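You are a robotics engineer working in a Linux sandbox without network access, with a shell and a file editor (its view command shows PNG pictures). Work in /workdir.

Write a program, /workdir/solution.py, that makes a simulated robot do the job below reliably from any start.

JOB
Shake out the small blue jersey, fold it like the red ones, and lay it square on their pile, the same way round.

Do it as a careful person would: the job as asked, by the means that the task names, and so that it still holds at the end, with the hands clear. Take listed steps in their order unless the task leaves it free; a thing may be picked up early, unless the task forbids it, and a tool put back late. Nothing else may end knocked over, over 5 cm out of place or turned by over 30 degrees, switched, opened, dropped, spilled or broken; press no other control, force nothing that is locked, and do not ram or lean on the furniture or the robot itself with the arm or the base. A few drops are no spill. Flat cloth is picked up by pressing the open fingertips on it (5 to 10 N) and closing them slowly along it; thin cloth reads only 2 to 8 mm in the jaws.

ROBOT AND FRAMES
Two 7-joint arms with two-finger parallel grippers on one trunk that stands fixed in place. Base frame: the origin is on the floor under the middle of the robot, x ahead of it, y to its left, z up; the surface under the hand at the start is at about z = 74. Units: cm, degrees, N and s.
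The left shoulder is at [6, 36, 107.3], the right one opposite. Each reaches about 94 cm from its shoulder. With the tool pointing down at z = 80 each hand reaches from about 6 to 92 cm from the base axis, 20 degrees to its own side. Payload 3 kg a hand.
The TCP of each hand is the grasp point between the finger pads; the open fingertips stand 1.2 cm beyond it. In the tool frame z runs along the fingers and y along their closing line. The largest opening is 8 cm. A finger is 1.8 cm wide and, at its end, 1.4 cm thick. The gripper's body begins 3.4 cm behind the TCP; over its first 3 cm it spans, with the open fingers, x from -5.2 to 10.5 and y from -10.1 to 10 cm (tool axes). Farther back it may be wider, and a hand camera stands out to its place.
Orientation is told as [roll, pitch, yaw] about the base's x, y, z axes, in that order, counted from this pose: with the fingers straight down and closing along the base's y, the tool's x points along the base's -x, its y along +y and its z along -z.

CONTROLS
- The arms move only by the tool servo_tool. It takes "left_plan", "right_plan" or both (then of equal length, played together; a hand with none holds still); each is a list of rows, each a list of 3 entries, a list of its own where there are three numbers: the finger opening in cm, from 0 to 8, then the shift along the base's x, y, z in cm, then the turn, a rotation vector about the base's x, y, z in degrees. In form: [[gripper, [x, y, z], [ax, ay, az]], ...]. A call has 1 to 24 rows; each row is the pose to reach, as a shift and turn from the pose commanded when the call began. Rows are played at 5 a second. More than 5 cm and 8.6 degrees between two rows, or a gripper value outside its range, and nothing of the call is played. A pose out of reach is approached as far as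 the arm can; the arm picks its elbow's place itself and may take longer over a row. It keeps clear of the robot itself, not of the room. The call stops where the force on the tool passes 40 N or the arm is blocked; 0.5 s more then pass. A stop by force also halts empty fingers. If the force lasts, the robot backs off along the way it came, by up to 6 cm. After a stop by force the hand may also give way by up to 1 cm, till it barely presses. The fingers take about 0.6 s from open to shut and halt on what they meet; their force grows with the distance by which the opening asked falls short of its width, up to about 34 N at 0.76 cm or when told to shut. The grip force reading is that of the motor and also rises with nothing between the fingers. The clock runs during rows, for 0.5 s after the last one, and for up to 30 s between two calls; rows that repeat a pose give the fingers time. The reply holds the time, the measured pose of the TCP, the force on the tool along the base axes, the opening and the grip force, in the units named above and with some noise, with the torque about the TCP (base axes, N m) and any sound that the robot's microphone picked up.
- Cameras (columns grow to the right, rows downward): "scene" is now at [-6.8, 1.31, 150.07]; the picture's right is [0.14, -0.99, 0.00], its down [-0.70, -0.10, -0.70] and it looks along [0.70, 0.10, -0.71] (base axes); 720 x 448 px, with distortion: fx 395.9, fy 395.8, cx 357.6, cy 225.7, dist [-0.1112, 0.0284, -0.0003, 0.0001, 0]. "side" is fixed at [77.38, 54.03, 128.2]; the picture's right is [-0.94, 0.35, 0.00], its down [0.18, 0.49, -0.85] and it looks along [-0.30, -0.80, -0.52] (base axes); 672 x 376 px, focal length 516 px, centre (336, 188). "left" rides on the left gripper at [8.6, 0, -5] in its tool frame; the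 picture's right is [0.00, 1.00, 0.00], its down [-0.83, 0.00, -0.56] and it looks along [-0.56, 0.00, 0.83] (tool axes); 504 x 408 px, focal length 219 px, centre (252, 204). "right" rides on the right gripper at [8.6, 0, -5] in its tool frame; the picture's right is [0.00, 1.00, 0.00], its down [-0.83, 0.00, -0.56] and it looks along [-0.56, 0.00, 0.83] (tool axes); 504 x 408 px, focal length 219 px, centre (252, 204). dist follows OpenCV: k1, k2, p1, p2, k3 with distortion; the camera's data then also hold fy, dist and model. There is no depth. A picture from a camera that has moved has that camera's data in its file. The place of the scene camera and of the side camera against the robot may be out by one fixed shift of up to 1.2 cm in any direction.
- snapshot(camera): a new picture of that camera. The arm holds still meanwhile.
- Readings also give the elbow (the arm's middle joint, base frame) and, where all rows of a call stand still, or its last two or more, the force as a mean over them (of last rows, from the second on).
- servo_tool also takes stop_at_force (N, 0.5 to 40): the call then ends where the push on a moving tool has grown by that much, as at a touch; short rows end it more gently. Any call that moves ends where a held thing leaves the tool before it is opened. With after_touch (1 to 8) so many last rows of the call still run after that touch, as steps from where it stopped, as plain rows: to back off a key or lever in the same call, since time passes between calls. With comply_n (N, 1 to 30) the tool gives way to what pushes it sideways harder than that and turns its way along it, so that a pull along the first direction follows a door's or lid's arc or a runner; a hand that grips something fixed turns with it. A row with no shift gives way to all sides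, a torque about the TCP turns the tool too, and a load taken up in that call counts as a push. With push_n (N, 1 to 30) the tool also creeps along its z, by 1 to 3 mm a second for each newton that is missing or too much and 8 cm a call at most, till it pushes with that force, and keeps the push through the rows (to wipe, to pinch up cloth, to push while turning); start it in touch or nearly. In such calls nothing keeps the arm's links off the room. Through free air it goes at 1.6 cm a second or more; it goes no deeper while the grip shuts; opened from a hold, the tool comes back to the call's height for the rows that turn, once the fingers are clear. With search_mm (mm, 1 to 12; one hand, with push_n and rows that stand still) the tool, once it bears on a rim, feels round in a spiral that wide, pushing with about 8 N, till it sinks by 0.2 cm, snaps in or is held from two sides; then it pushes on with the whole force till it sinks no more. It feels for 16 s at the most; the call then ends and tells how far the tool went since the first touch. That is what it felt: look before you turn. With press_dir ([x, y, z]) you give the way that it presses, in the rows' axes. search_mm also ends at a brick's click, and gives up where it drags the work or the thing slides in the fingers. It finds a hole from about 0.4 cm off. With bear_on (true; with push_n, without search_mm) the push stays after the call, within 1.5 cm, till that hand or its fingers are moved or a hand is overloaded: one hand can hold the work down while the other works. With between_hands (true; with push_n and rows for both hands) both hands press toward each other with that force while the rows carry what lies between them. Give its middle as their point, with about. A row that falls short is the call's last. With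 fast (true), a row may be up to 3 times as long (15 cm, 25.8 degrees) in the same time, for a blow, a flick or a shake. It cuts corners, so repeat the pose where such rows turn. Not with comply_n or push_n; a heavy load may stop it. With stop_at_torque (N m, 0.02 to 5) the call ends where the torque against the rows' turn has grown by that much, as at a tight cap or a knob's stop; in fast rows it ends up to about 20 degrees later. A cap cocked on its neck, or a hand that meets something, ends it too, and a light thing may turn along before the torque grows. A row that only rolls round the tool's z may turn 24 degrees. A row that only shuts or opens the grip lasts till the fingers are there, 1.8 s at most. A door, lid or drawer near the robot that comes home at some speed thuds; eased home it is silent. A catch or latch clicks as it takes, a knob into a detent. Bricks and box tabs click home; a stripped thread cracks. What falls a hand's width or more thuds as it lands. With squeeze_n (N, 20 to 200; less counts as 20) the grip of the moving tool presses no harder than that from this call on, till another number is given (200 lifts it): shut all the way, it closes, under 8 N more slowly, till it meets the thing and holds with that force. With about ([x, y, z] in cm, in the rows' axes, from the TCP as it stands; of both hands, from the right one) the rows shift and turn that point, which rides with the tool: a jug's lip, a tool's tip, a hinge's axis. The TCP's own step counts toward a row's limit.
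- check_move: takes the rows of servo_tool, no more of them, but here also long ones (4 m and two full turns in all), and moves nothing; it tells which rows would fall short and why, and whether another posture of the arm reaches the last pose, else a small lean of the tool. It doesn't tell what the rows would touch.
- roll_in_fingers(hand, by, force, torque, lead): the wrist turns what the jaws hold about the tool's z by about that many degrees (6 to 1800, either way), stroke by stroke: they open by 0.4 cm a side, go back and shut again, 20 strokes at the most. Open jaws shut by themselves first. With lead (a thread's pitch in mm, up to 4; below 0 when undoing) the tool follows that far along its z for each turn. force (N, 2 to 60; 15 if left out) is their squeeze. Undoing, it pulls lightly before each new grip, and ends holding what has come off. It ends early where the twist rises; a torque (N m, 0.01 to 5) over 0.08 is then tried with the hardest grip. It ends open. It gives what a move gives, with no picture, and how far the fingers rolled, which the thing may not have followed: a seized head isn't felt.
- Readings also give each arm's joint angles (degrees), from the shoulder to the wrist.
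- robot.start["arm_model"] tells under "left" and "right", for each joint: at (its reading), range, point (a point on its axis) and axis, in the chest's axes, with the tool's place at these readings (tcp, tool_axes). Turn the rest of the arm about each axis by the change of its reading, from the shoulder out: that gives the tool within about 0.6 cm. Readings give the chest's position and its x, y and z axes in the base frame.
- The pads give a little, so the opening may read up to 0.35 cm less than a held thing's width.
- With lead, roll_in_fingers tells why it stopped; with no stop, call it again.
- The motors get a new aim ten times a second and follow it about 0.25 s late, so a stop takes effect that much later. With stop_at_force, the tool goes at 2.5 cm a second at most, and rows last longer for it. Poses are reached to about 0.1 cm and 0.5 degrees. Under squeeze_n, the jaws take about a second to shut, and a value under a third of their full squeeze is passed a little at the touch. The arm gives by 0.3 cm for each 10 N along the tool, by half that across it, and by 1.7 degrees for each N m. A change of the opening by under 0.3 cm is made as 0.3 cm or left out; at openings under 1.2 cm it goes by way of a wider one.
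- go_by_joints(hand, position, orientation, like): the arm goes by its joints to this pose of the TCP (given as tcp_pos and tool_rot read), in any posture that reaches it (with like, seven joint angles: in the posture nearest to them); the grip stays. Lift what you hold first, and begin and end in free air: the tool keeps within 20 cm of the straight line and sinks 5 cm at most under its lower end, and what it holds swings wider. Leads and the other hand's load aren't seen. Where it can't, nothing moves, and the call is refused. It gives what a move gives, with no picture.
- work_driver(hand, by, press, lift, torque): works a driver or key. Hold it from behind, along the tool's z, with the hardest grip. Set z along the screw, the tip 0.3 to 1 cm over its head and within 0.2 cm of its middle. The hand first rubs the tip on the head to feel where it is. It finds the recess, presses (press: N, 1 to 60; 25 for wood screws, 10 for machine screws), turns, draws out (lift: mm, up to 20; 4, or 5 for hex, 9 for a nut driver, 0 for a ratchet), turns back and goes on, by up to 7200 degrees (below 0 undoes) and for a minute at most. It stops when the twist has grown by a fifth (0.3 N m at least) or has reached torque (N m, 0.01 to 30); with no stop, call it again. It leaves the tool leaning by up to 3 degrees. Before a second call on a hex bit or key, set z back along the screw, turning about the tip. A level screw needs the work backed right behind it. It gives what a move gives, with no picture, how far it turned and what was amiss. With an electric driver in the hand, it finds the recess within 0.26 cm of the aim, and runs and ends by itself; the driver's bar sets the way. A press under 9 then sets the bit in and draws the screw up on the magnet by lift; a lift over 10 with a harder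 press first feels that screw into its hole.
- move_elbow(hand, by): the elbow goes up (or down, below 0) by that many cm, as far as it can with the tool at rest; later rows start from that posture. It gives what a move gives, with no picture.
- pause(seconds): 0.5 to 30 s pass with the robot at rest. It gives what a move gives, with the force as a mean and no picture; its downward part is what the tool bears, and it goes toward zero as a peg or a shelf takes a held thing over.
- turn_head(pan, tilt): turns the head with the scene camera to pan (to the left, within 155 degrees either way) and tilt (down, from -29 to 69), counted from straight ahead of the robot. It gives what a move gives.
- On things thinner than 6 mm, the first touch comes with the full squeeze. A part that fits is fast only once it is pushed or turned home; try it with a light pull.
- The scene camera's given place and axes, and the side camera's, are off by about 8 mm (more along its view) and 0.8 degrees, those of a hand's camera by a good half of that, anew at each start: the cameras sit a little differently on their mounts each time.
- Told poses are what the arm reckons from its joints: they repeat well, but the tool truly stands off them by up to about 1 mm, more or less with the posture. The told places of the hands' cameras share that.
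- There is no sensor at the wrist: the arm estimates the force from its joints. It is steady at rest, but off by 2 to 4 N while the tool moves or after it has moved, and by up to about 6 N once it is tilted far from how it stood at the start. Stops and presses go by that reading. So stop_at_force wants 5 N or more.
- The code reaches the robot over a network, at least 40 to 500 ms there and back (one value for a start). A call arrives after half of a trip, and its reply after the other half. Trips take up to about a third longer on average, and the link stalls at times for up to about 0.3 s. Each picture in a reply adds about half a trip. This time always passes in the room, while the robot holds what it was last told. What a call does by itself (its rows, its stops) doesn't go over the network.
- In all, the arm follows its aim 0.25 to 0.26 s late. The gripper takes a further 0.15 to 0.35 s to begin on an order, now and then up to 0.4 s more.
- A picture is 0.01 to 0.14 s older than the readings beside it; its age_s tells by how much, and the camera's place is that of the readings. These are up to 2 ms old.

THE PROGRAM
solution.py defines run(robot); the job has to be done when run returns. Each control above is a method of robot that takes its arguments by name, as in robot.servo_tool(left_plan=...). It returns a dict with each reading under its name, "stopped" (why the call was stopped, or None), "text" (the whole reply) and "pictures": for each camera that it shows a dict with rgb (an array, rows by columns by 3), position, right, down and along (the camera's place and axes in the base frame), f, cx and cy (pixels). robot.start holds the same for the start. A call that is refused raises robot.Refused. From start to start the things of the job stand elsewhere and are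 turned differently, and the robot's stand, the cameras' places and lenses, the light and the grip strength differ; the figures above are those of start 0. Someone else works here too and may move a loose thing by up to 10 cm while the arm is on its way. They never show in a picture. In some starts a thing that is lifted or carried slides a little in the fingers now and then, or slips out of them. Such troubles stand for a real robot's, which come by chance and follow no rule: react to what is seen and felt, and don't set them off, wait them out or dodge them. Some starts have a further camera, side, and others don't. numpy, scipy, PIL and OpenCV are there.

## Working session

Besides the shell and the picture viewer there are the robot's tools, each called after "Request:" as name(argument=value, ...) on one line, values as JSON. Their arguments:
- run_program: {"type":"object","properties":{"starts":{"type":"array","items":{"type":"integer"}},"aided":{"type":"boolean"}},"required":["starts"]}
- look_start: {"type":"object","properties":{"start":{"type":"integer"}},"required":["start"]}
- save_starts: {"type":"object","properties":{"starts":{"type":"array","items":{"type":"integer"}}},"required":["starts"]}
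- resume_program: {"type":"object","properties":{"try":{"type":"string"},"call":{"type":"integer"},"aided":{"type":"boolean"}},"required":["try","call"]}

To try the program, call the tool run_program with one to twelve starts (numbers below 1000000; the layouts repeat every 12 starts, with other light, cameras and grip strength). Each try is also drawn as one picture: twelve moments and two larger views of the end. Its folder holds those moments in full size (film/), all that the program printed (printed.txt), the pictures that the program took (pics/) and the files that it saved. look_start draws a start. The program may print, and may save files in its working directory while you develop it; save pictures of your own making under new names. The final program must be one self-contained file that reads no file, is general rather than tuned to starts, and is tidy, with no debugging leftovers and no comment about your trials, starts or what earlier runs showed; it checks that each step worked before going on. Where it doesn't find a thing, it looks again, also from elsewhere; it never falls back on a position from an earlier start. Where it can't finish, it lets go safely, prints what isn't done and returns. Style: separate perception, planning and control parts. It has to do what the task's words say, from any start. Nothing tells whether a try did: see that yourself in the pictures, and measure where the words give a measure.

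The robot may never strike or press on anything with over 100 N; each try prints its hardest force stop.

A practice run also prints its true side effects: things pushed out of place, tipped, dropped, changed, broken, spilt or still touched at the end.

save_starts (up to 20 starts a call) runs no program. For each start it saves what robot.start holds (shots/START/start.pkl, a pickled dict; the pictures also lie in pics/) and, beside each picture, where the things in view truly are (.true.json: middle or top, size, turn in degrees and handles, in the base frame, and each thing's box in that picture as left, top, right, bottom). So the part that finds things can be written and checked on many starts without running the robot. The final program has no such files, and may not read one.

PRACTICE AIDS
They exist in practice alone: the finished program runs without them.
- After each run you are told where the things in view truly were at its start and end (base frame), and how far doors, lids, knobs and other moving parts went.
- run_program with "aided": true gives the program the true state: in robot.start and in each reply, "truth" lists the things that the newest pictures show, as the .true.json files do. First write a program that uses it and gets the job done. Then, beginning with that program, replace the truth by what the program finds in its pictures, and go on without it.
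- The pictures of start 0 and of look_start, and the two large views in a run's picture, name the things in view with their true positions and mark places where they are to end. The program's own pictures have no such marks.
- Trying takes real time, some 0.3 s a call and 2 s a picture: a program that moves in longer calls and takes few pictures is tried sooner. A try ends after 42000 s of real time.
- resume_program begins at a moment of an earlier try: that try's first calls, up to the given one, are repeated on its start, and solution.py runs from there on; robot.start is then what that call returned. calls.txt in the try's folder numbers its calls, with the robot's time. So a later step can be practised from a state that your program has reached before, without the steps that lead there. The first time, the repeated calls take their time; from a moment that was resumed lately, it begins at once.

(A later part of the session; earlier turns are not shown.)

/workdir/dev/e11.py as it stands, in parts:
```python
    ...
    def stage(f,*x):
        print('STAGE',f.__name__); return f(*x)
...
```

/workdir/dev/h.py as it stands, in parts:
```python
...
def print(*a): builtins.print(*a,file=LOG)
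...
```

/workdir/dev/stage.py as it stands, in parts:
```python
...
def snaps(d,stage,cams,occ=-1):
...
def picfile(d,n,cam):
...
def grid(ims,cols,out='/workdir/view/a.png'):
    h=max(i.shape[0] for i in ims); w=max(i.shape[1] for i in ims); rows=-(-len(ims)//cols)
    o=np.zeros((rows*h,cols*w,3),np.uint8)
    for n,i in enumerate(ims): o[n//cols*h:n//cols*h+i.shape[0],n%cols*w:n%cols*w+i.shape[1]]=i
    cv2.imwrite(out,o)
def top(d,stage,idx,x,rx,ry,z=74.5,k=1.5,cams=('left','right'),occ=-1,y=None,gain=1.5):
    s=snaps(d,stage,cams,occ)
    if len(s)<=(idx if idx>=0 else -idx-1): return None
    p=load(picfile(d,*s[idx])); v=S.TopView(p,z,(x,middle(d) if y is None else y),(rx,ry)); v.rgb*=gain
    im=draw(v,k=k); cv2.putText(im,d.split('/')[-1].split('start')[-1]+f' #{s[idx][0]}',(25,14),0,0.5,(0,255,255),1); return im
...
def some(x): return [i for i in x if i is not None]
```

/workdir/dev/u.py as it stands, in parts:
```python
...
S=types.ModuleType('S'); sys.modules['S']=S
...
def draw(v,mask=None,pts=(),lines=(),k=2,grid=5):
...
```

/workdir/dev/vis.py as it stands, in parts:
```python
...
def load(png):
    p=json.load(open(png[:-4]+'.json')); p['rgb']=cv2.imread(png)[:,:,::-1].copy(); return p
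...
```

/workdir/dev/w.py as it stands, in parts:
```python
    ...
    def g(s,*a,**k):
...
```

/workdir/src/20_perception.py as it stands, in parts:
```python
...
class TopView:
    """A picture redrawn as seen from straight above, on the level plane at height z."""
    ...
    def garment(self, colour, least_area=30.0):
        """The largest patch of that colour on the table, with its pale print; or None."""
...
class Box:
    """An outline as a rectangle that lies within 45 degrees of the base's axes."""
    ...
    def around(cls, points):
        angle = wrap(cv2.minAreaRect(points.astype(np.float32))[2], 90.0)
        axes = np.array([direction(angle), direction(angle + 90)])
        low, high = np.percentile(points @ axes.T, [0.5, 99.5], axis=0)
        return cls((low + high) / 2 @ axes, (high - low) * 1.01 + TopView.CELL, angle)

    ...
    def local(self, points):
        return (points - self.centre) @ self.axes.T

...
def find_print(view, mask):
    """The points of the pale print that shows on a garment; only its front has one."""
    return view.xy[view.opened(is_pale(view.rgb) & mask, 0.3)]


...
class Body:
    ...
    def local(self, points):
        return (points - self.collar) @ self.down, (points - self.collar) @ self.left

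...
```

View /workdir/view/a.png

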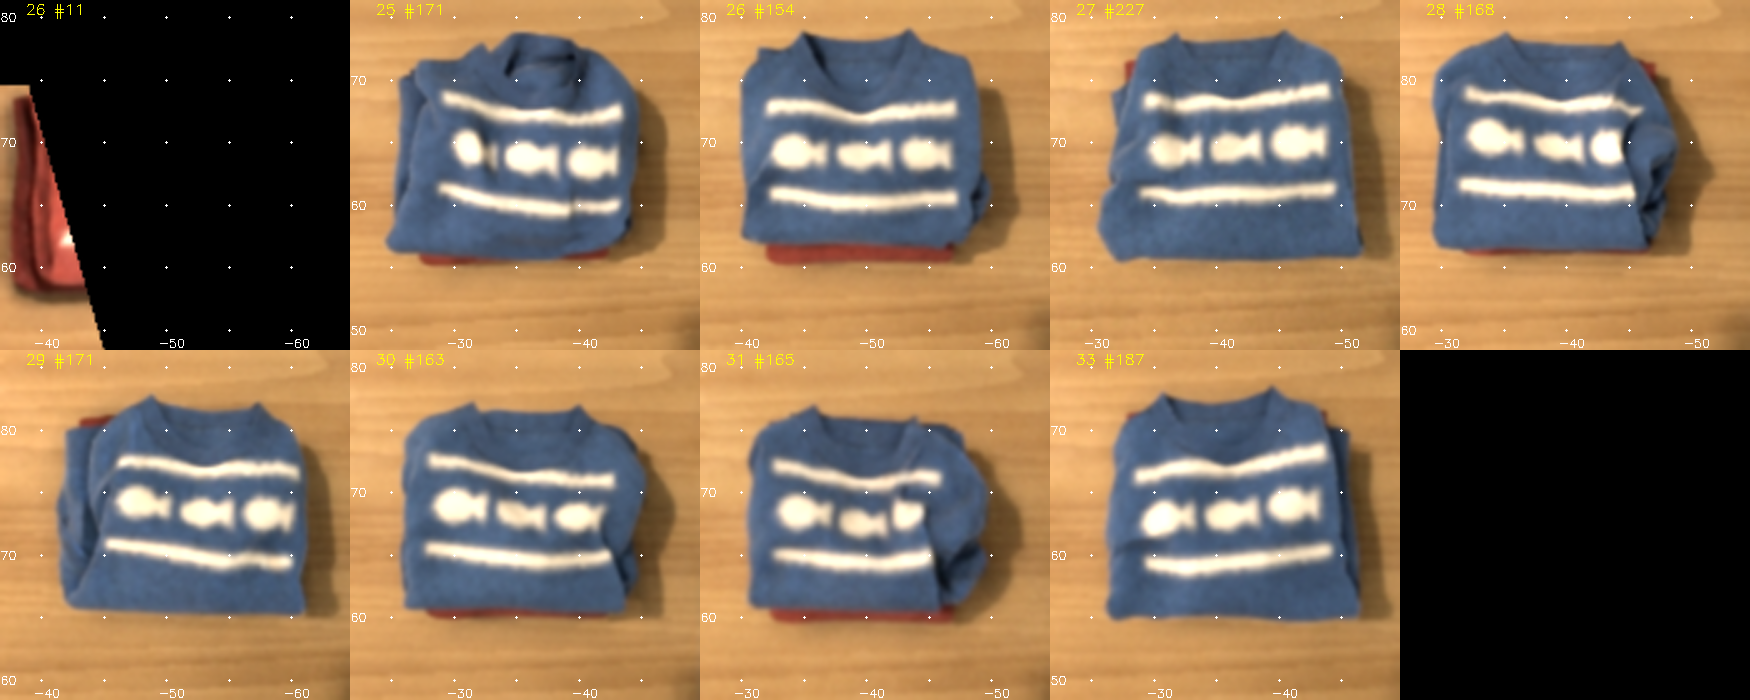

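```bash
cd /workdir; cat > /tmp/a.py <<'E'
exec(open('/workdir/dev/stage.py').read())
ks=[25,26,27,28,29,30,31,33]
ims=[]
for k in ks:
    d=f'/workdir/keep/019/{k}'
    ims.append(top(d,'see_flat',0,60,27,32,z=74.4,k=1.4,gain=1.15))
for k in ks[:4]:
    d=f'/workdir/keep/019/{k}'
    ims.append(top(d,'tuck',-1,60,27,32,z=74.4,k=1.4,gain=1.15,occ=1))
grid(some(ims),4)
E
python3 /tmp/a.py
```

```text
(no output)
```

View /workdir/view/a.png

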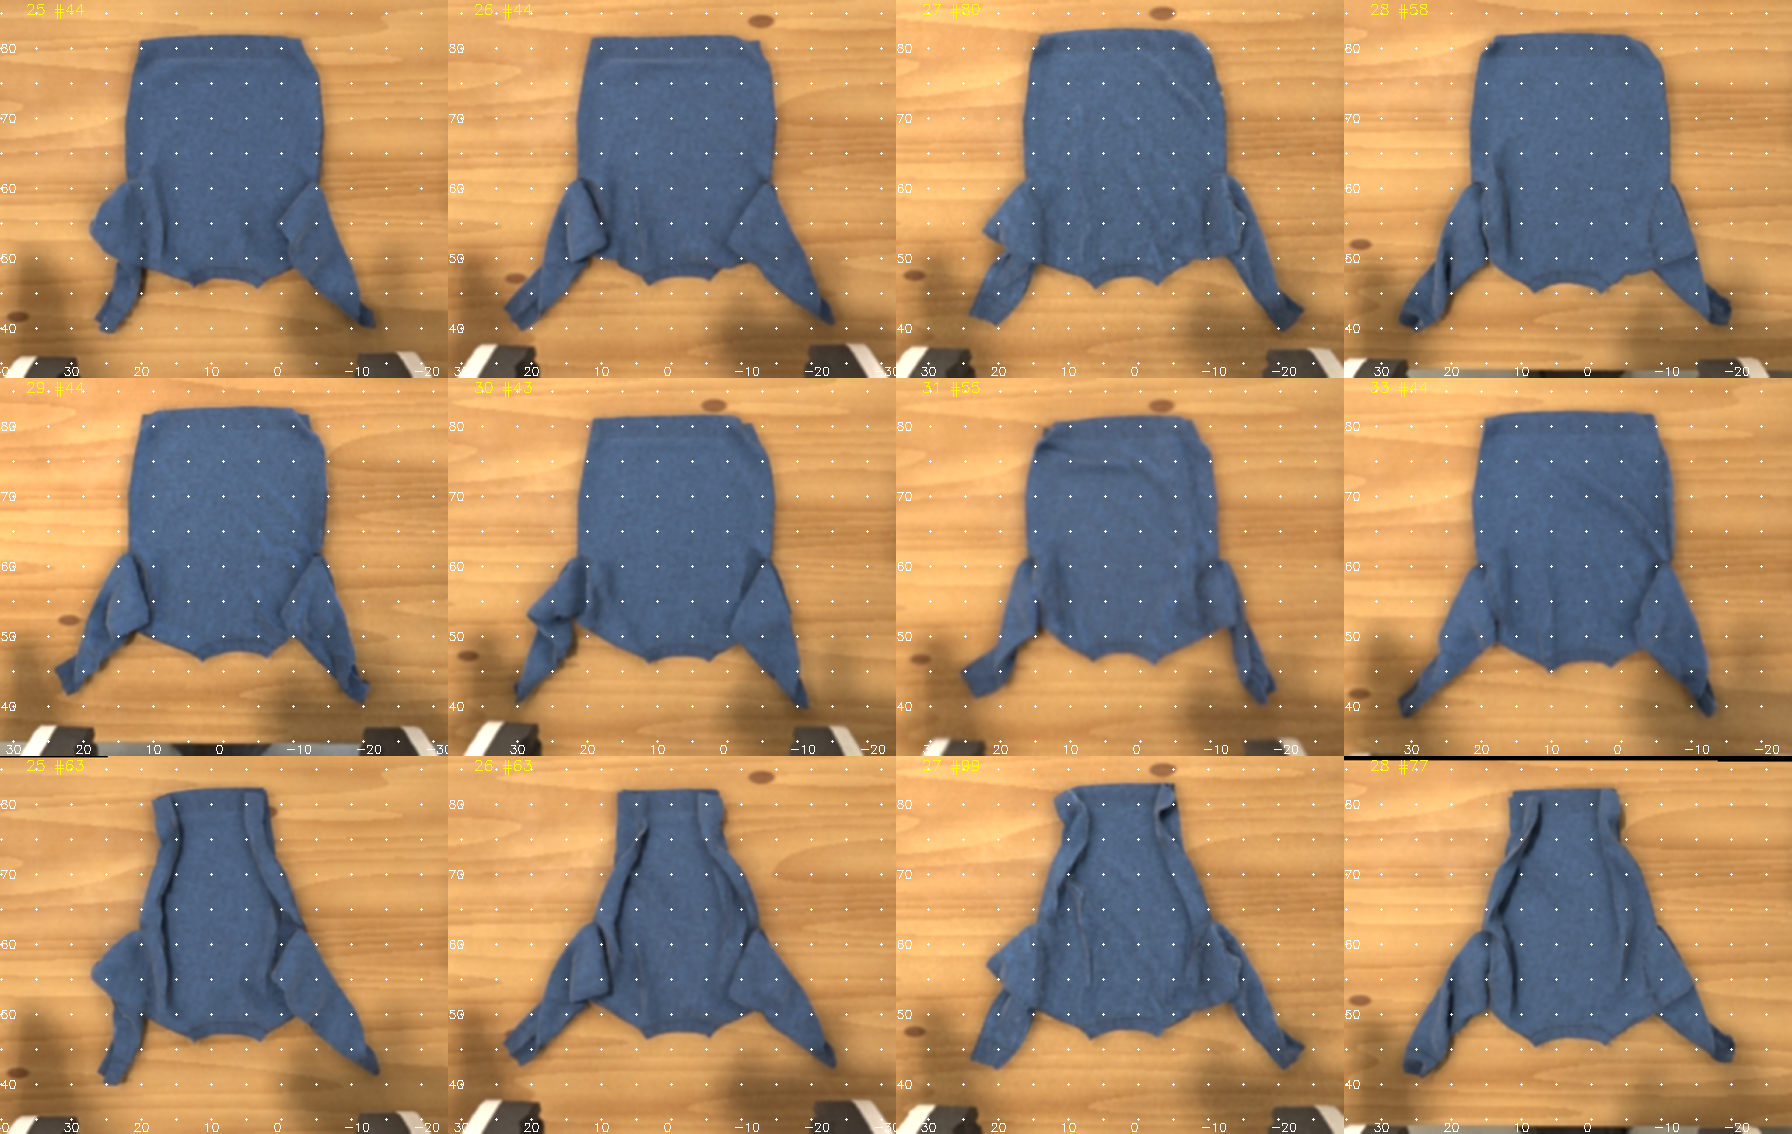

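```bash
cd /workdir; ls keep/019/26/film; for k in 26 27 33; do ls keep/019/$k/pics | grep side | tail -2; done; cat > /tmp/a.py <<'E'
exec(open('/workdir/dev/stage.py').read())
ims=[]
for k in [25,26,27,28,29,30,31,33]:
    d=f'/workdir/keep/019/{k}'
    f=sorted(glob.glob(d+'/film/*'))[-1]; im=cv2.imread(f); print(f,im.shape); ims.append(cv2.resize(im,None,fx=0.7,fy=0.7))
grid(ims,4)
E
python3 /tmp/a.py
```

```text
00_0s.png
01_19s.png
02_39s.png
03_71s.png
04_88s.png
05_105s.png
06_125s.png
07_135s.png
08_157s.png
09_199s.png
10_237s.png
11_283s.png
171_side.json
171_side.png
253_side.json
253_side.png
207_side.json
207_side.png
/workdir/keep/019/25/film/11_336s.png (400, 640, 3)
/workdir/keep/019/26/film/11_283s.png (400, 640, 3)
/workdir/keep/019/27/film/11_486s.png (400, 640, 3)
/workdir/keep/019/28/film/11_324s.png (400, 640, 3)
/workdir/keep/019/29/film/11_326s.png (400, 640, 3)
/workdir/keep/019/30/film/11_304s.png (400, 640, 3)
/workdir/keep/019/31/film/11_365s.png (400, 640, 3)
/workdir/keep/019/33/film/11_352s.png (400, 640, 3)
```

View /workdir/keep/019/26/film.png

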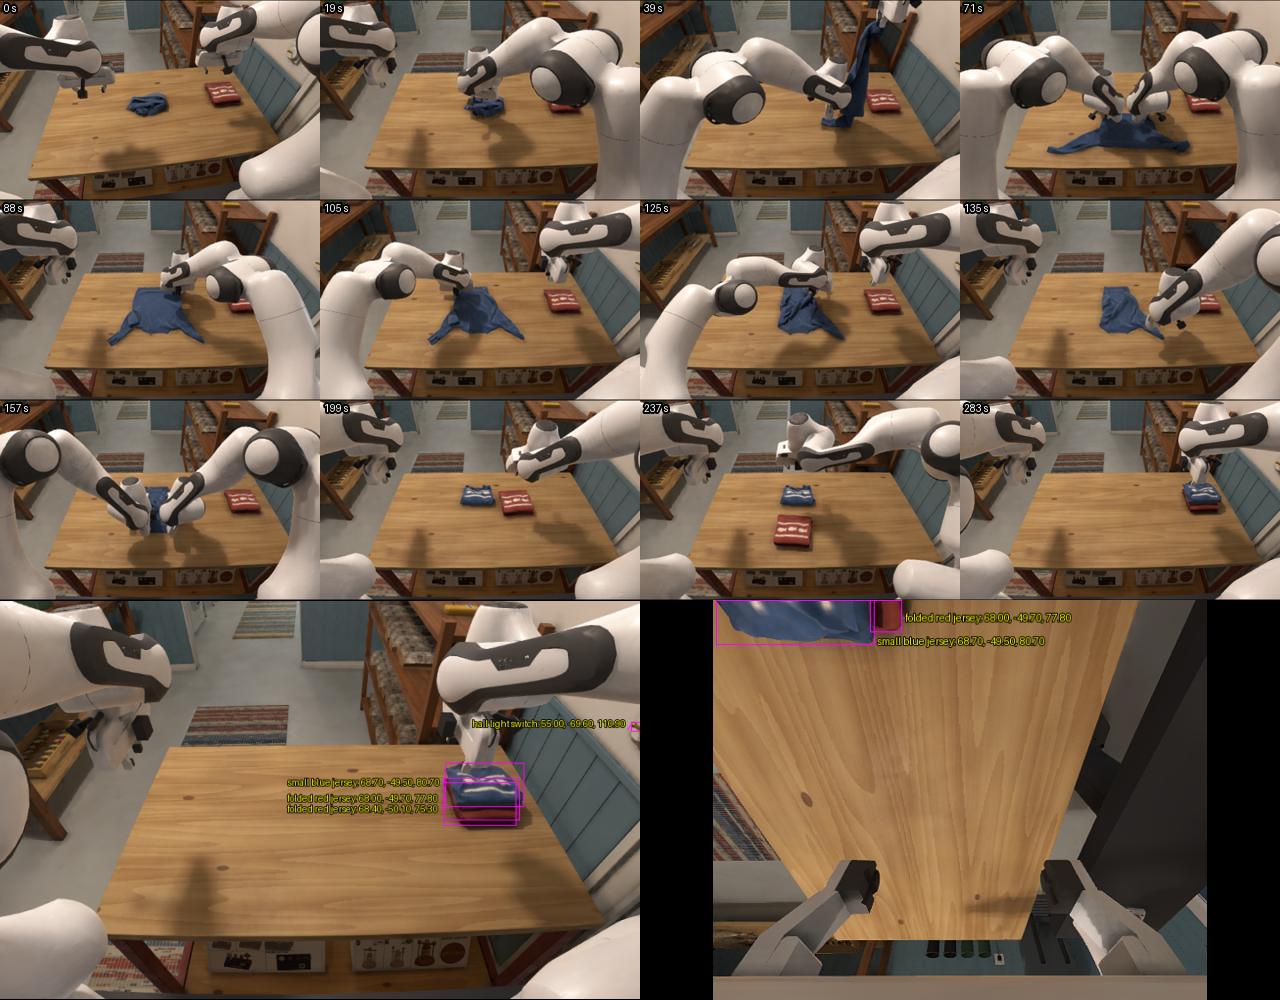

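```bash
cd /workdir; cat > /tmp/b.py <<'E'
import re,glob,numpy as np
for k in range(24,36):
    L=open(f'/workdir/keep/019/{k}/log.txt').read().split('\n'); st=''; prev={}; out=[]
    for l in L:
        if l.startswith('STAGE'): st=l.split()[1]
        for m in re.finditer(r'([LR]) \[([^\]]*)\] \[([^\]]*)\] F\[([^\]]*)\] w([\d.]+) g([\d.]+)',l):
            h=m[1]; p=np.array(m[2].split(),float); F=np.array(m[4].split(),float); w=float(m[5])
            if h in prev and prev[h][2]>2 and w<1.6 and p[2]<77.5:
                out.append(f"{st[:6]}{h} {prev[h][0][2]:.1f}/{prev[h][1][2]:.0f}>{p[2]:.1f}/{F[2]:.0f} w{w:.1f}"+('!' if 'force' in l.split(']')[-1] else ''))
            prev[h]=(p,F,w)
    print(k,' | '.join(out))
E
python3 /tmp/b.py | cut -c1-700
```

```text
24 take_cR 75.8/2>75.7/4 w0.8 | take_cL 75.5/-1>75.5/3 w0.3 | lay_flL 75.5/2>75.5/3 w0.1 | lay_flR 75.6/-0>75.5/3 w0.3 | lay_flL 75.5/2>75.5/2 w0.3 | tuckR 75.6/-0>75.5/4 w0.4 | tuckL 75.5/0>75.5/3 w0.2 | fold_sL 75.2/-1>75.2/4 w0.4 | fold_sR 75.5/1>75.4/6 w0.4 | tuckL 75.8/1>75.8/5 w0.3 | tuckL 75.8/0>75.8/4 w0.6 | fold_iL 75.6/1>75.6/6 w0.4 | fold_iR 75.7/3>75.7/7 w0.2 | see_paL 76.1/1>76.2/7 w0.7 | see_paR 76.5/3>76.6/7 w0.6 | take_cL 76.5/1>76.4/5 w0.8 | take_cR 75.5/2>75.5/4 w0.5 | take_cL 76.0/2>75.9/4 w0.8 | lay_flL 75.5/-1>75.5/3 w0.3 | lay_flR 75.5/3>75.5/5 w0.4
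25 take_cR 75.8/3>75.7/5 w0.8 | take_cL 75.4/2>75.4/5 w0.4 | lay_flL 75.5/1>75.5/3 w0.2 | lay_flR 75.5/2>75.5/5 w0.4 | tuckR 75.5/2>75.5/4 w0.4 | tuckL 75.5/1>75.4/3 w0.3 | fold_sL 75.4/5>75.4/9 w0.4 | fold_sR 75.4/3>75.4/6 w0.4 | tuckL 75.5/0>75.5/4 w0.3 | fold_iL 75.8/1>75.7/4 w0.0 | fold_iR 75.7/2>75.6/5 w0.4 | fold_iL 75.8/1>75.8/5 w0.2 | see_paL 76.1/2>76.1/4 w0.6 | see_paR 76.2/2>76.1/4 w0.5
26 take_cR 75.8/3>75.8/6 w0.9 | take_cL 75.5/2>75.5/4 w0.3 | lay_flL 75.5/0>75.5/3 w0.3 | lay_flR 75.5/2>75.5/4 w0.3 | tuckR 75.5/2>75.5/4 w0.4 | tuckL 75.5/1>75.5/2 w0.3 | fold_sL 75.6/2>75.5/5 w0.3 | fold_sR 75.4/2>75.4/6 w0.4 | fold_iL 75.7/1>75.6/4 w0.4 | fold_iR 75.8/1>75.7/6 w0.4 | see_paL 77.1/0>77.0/2 w0.6 | see_paR 76.8/0>76.7/2 w0.7
27 take_cL 75.9/5>75.8/6 w0.9 | take_cR 75.5/1>75.5/2 w0.4 | lay_flL 75.5/3>75.5/6 w0.4 | lay_flR 75.5/0>75.5/2 w0.3 | take_cR 75.5/0>75.5/3 w0.3 | take_cL 75.7/3>75.6/6 w0.2 | lay_flL 75.5/1>75.5/4 w0.3 | lay_flR 75.6/1>75.6/3 w0.4 | tuckR 75.5/-1>75.5/2 w0.3 | tuckL 75.5/3>75.5/5 w0.3 | fold_sL 75.5/3>75.5/5 w0.3 | fold_sR 75.5/1>75.5/5 w0.4 | tuckR 75.9/2>75.8/4 w0.2 | tuckL 75.5/3>75.5/6 w0.4 | tuckR 75.8/0>75.8/3 w0.4 | tuckL 75.6/3>75.5/6 w0.3 | fold_iL 75.7/1>75.6/7 w0.4 | fold_iR 75.7/1>75.7/4 w0.2 | see_paL 76.2/2>76.2/8 w0.7 | see_paR 76.2/0>76.1/4 w0.9
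28 take_cR 75.8/2>75.7/5 w0.8 | take_cL 75.8/2>75.7/6 w0.7 | take_cR 75.5/2>75.5/4 w0.3 | lay_flL 75.5/1>75.5/4 w0.2 | lay_flR 75.5/1>75.5/4 w0.3 | tuckR 75.5/1>75.5/3 w0.3 | tuckL 75.5/2>75.5/5 w0.2 | fold_sL 75.5/2>75.5/6 w0.4 | fold_sR 75.5/1>75.4/5 w0.4 | fold_iL 75.7/2>75.6/5 w0.3 | fold_iR 75.7/1>75.7/6 w0.3 | see_paL 76.2/2>76.3/7 w0.7 | see_paR 76.3/3>76.5/7 w0.8
29 take_cR 76.0/0>75.9/5 w0.8 | take_cL 75.5/0>75.4/5 w0.4 | lay_flL 75.5/2>75.5/5 w0.2 | lay_flR 75.5/1>75.5/3 w0.4 | tuckR 75.5/-0>75.5/4 w0.3 | tuckL 75.5/3>75.4/4 w0.3 | fold_sL 75.6/2>75.5/7 w0.5 | fold_sR 75.4/2>75.4/5 w0.6 | tuckL 75.5/2>75.5/4 w0.4 | tuckL 75.6/2>75.5/3 w0.5 | fold_iL 75.7/2>75.7/5 w0.3 | fold_iR 75.8/1>75.8/6 w0.2 | see_paL 76.1/1>76.0/3 w0.6 | see_paR 76.2/4>76.2/8 w0.8
30 take_cR 75.9/3>75.8/6 w0.8 | take_cL 75.5/1>75.5/4 w0.4 | lay_flL 75.5/2>75.5/4 w0.2 | lay_flR 75.5/3>75.5/5 w0.3 | tuckR 75.5/3>75.5/6 w0.4 | tuckL 75.5/0>75.5/4 w0.3 | fold_sL 75.5/1>75.4/5 w0.4 | fold_sR 75.5/4>75.5/9 w0.4 | tuckL 75.6/2>75.6/5 w0.4 | fold_iL 75.6/1>75.6/5 w0.5 | fold_iR 75.8/6>75.8/8 w0.3 | see_paL 76.1/2>76.3/6 w0.7 | see_paR 76.2/4>76.3/10 w0.8
31 take_cR 75.9/3>75.9/5 w0.9 | take_cR 75.6/1>75.5/6 w0.6 | take_cL 75.5/2>75.5/4 w0.6 | lay_flL 75.6/2>75.5/3 w0.3 | lay_flR 75.5/2>75.5/5 w0.4 | tuckR 75.5/3>75.5/5 w0.3 | tuckL 75.5/1>75.5/4 w0.4 | fold_sL 75.6/2>75.6/6 w0.4 | fold_sR 75.5/2>75.5/5 w0.4 | fold_iL 75.7/1>75.6/5 w0.5 | fold_iR 75.7/2>75.7/5 w0.4 | see_paL 77.5/0>77.4/2 w0.7 | see_paR 76.2/1>76.1/3 w0.6
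32 take_cR 75.6/2>75.5/4 w0.6 | take_cL 75.5/1>75.5/4 w0.4 | lay_flL 75.5/2>75.5/5 w0.2 | lay_flR 75.5/2>75.4/6 w0.3 | take_cL 75.4/2>75.4/7 w0.7 | take_cR 75.4/2>75.4/5 w0.7 | lay_flL 75.5/2>75.5/4 w0.2 | lay_flR 75.5/2>75.4/4 w0.4 | tuckR 75.4/0>75.4/3 w0.3 | tuckL 75.5/2>75.5/5 w0.3 | fold_sL 75.2/2>75.2/3 w0.5! | take_cL 75.2/1>75.2/6 w0.5 | take_cR 75.4/2>75.4/5 w0.5 | lay_flL 75.5/2>75.5/4 w0.3 | lay_flR 75.5/3>75.4/5 w0.4 | tuckR 75.5/1>75.5/3 w0.4 | tuckL 75.5/2>75.5/4 w0.2 | fold_sL 75.5/4>75.5/6 w0.7 | fold_sR 75.4/5>75.4/7 w0.7 | tuckL 75.8/4>75.7/6 w0.4 | tuckL 75.7/2>75.7/6 w0.4 | fold_iL 75.6/2>75.6/4 w0.5 | fold_iR 75.8/3>75.7/4 w0.3 | see_paL 76.1/4>76.3/9 w0.7 | see_paR 76.1
33 take_cR 75.9/3>75.8/5 w0.6 | take_cL 75.5/-1>75.5/2 w0.3 | lay_flL 75.5/0>75.5/2 w0.2 | lay_flR 75.5/4>75.5/4 w0.4 | tuckR 75.5/1>75.5/3 w0.2 | tuckL 75.5/1>75.5/2 w0.3 | fold_sL 75.5/0>75.5/4 w0.5 | fold_sR 75.5/5>75.5/8 w0.4 | tuckR 75.7/2>75.6/6 w0.4 | tuckL 75.7/2>75.7/1 w0.3 | tuckR 75.7/3>75.6/6 w0.4 | fold_iL 75.6/-0>75.6/2 w0.4 | fold_iR 75.8/2>75.8/3 w0.2 | see_paL 76.2/0>76.3/6 w0.7 | see_paR 76.1/2>76.2/7 w0.9
34 take_cR 75.9/4>75.8/5 w0.6 | take_cL 75.5/3>75.4/6 w0.4 | lay_flL 75.5/3>75.5/4 w0.3 | lay_flR 75.5/2>75.4/4 w0.3 | tuckR 75.5/3>75.5/6 w0.4 | tuckL 75.5/2>75.5/5 w0.2 | fold_sL 75.5/3>75.5/6 w0.3 | fold_sR 75.2/0>75.2/0 w0.4! | take_cR 75.2/0>75.2/1 w0.4! | take_cR 75.2/3>75.2/8 w0.4 | take_cL 75.5/2>75.4/6 w0.4 | lay_flL 75.5/2>75.5/4 w0.2 | lay_flR 75.4/4>75.4/6 w0.3 | tuckR 75.4/2>75.4/4 w0.3 | tuckL 75.5/2>75.5/4 w0.2
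35 take_cR 76.2/2>76.1/3 w0.6 | take_cL 75.6/2>75.6/5 w0.3 | lay_flL 75.6/5>75.6/7 w0.2 | lay_flR 75.6/2>75.5/5 w0.3 | tuckR 75.6/2>75.5/4 w0.3 | tuckL 75.6/5>75.6/6 w0.4 | fold_sL 75.5/7>75.5/6 w0.6 | fold_sR 75.5/2>75.5/7 w0.4 | fold_iL 75.7/3>75.7/6 w0.4 | fold_iR 75.8/2>75.8/4 w0.4 | take_cR 76.4/3>76.3/4 w0.3 | take_cL 76.4/3>76.3/5 w0.9 | take_cR 75.7/2>75.7/4 w0.3
```

```bash
cd /workdir; cat > /tmp/a.py <<'E'
exec(open('/workdir/dev/stage.py').read())
C={0:(67.5,-40.6),3:(67.5,-40.6),7:(67.5,-40.6),10:(67.5,-40.6),1:(62.5,-35.6),9:(62.5,-35.6),2:(67.5,-50.6),8:(67.5,-50.6),4:(72.5,-40.6),6:(67.5,-35.6),5:(72.5,-50.6),11:(72.5,-50.6)}
ims=[]
def stats(v,m):
    b=S.Box.around(v.xy[m]); pr=S.find_print(v,m); p=S.Box.around(pr)
    return f"box {b.size} yaw {b.yaw:.0f} print area {len(pr)*.04:.0f} size {p.size} off {b.local(p.centre)} yaw {p.yaw-b.yaw:.0f}"
for k in [25,26,27,28,29,30,31,33]:
    d=f'/workdir/keep/019/{k}'; c=C[k%12]
    s=snaps(d,'survey',('right',)); v=S.TopView(load(picfile(d,*s[-2])),77.7,c,(14,14)); m=v.garment(S.is_red); print(k,'red ',stats(v,m)); ims.append(draw(v,m,k=2.5))
    s=snaps(d,'see_stack',('right',)); v=S.TopView(load(picfile(d,*s[0])),81.1,c,(14,14)); m=v.garment(S.is_blue); print(k,'blue',stats(v,m))
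grid(ims[:4],4)
E
python3 /tmp/a.py
```

```text
25 red  box [17.4 17.2] yaw 0 print area 58 size [ 9.3 15.3] off [-1.5  0.2] yaw 1
25 blue box [17.6 18.8] yaw -4 print area 71 size [ 9.7 14.7] off [-0.7 -1.1] yaw 0
26 red  box [17.2 17. ] yaw 0 print area 57 size [ 9.2 15.2] off [-1.4  0.4] yaw 1
26 blue box [16.4 19. ] yaw 0 print area 77 size [ 9.3 15.3] off [-1.1 -0. ] yaw 0
27 red  box [17.6 17.4] yaw 1 print area 60 size [ 9.5 15.8] off [-1.5  0.3] yaw -1
27 blue box [17.4 19.8] yaw 0 print area 79 size [ 9.5 15.3] off [ 0.3 -0.6] yaw 3
28 red  box [17.6 17.4] yaw 0 print area 57 size [ 9.5 15.3] off [-1.6  0.2] yaw 0
28 blue box [16.4 18.8] yaw 0 print area 69 size [ 9.1 14.2] off [0.  0.3] yaw -3
29 red  box [17.2 17. ] yaw 0 print area 56 size [ 9.1 15.1] off [-1.6  0.3] yaw 0
29 blue box [16.3 19.3] yaw -2 print area 72 size [ 9.1 15. ] off [-0.3 -1.5] yaw -1
30 red  box [17.  16.6] yaw 0 print area 55 size [ 9.1 14.8] off [-1.5  0.3] yaw 0
30 blue box [15.7 18.7] yaw -1 print area 70 size [ 8.7 15.2] off [-0.5  0.3] yaw -5
31 red  box [16.8 16.8] yaw 1 print area 55 size [ 9.1 14.9] off [-1.5  0.3] yaw -1
31 blue box [15.1 18.6] yaw 0 print area 64 size [ 8.9 13.4] off [-0.4  1.1] yaw -4
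33 red  box [18.  17.6] yaw 1 print area 64 size [ 9.7 15.8] off [-1.5  0.3] yaw 0
33 blue box [17.4 19.6] yaw 0 print area 81 size [ 9.8 15.5] off [-0.4 -0.1] yaw 6
```

View /workdir/view/a.png

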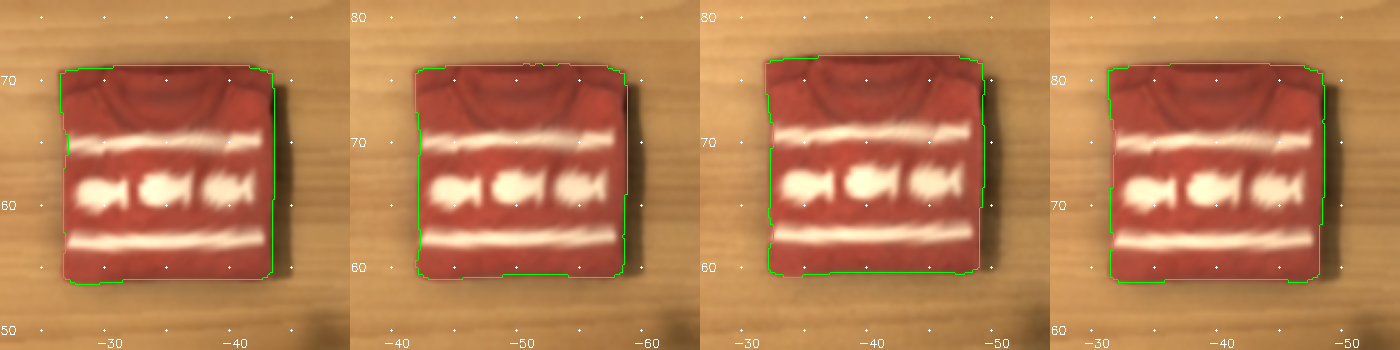

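Request:
save_starts(starts=[36,37,38,39,40,41,42,43,44,45,46,47])

```text
shots/36: start.pkl, pics/000_scene.true.json, pics/000_right.true.json, pics/000_left.true.json, pics/000_side.true.json
shots/37: start.pkl, pics/000_scene.true.json, pics/000_right.true.json, pics/000_left.true.json, pics/000_side.true.json
shots/38: start.pkl, pics/000_scene.true.json, pics/000_right.true.json, pics/000_left.true.json, pics/000_side.true.json
shots/39: start.pkl, pics/000_scene.true.json, pics/000_right.true.json, pics/000_left.true.json, pics/000_side.true.json
shots/40: start.pkl, pics/000_scene.true.json, pics/000_right.true.json, pics/000_left.true.json, pics/000_side.true.json
shots/41: start.pkl, pics/000_scene.true.json, pics/000_right.true.json, pics/000_left.true.json, pics/000_side.true.json
shots/42: start.pkl, pics/000_scene.true.json, pics/000_right.true.json, pics/000_left.true.json, pics/000_side.true.json
shots/43: start.pkl, pics/000_scene.true.json, pics/000_right.true.json, pics/000_left.true.json, pics/000_side.true.json
shots/44: start.pkl, pics/000_scene.true.json, pics/000_right.true.json, pics/000_left.true.json, pics/000_side.true.json
shots/45: start.pkl, pics/000_scene.true.json, pics/000_right.true.json, pics/000_left.true.json, pics/000_side.true.json
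shots/46: start.pkl, pics/000_scene.true.json, pics/000_right.true.json, pics/000_left.true.json, pics/000_side.true.json
shots/47: start.pkl, pics/000_scene.true.json, pics/000_right.true.json, pics/000_left.true.json, pics/000_side.true.json
```

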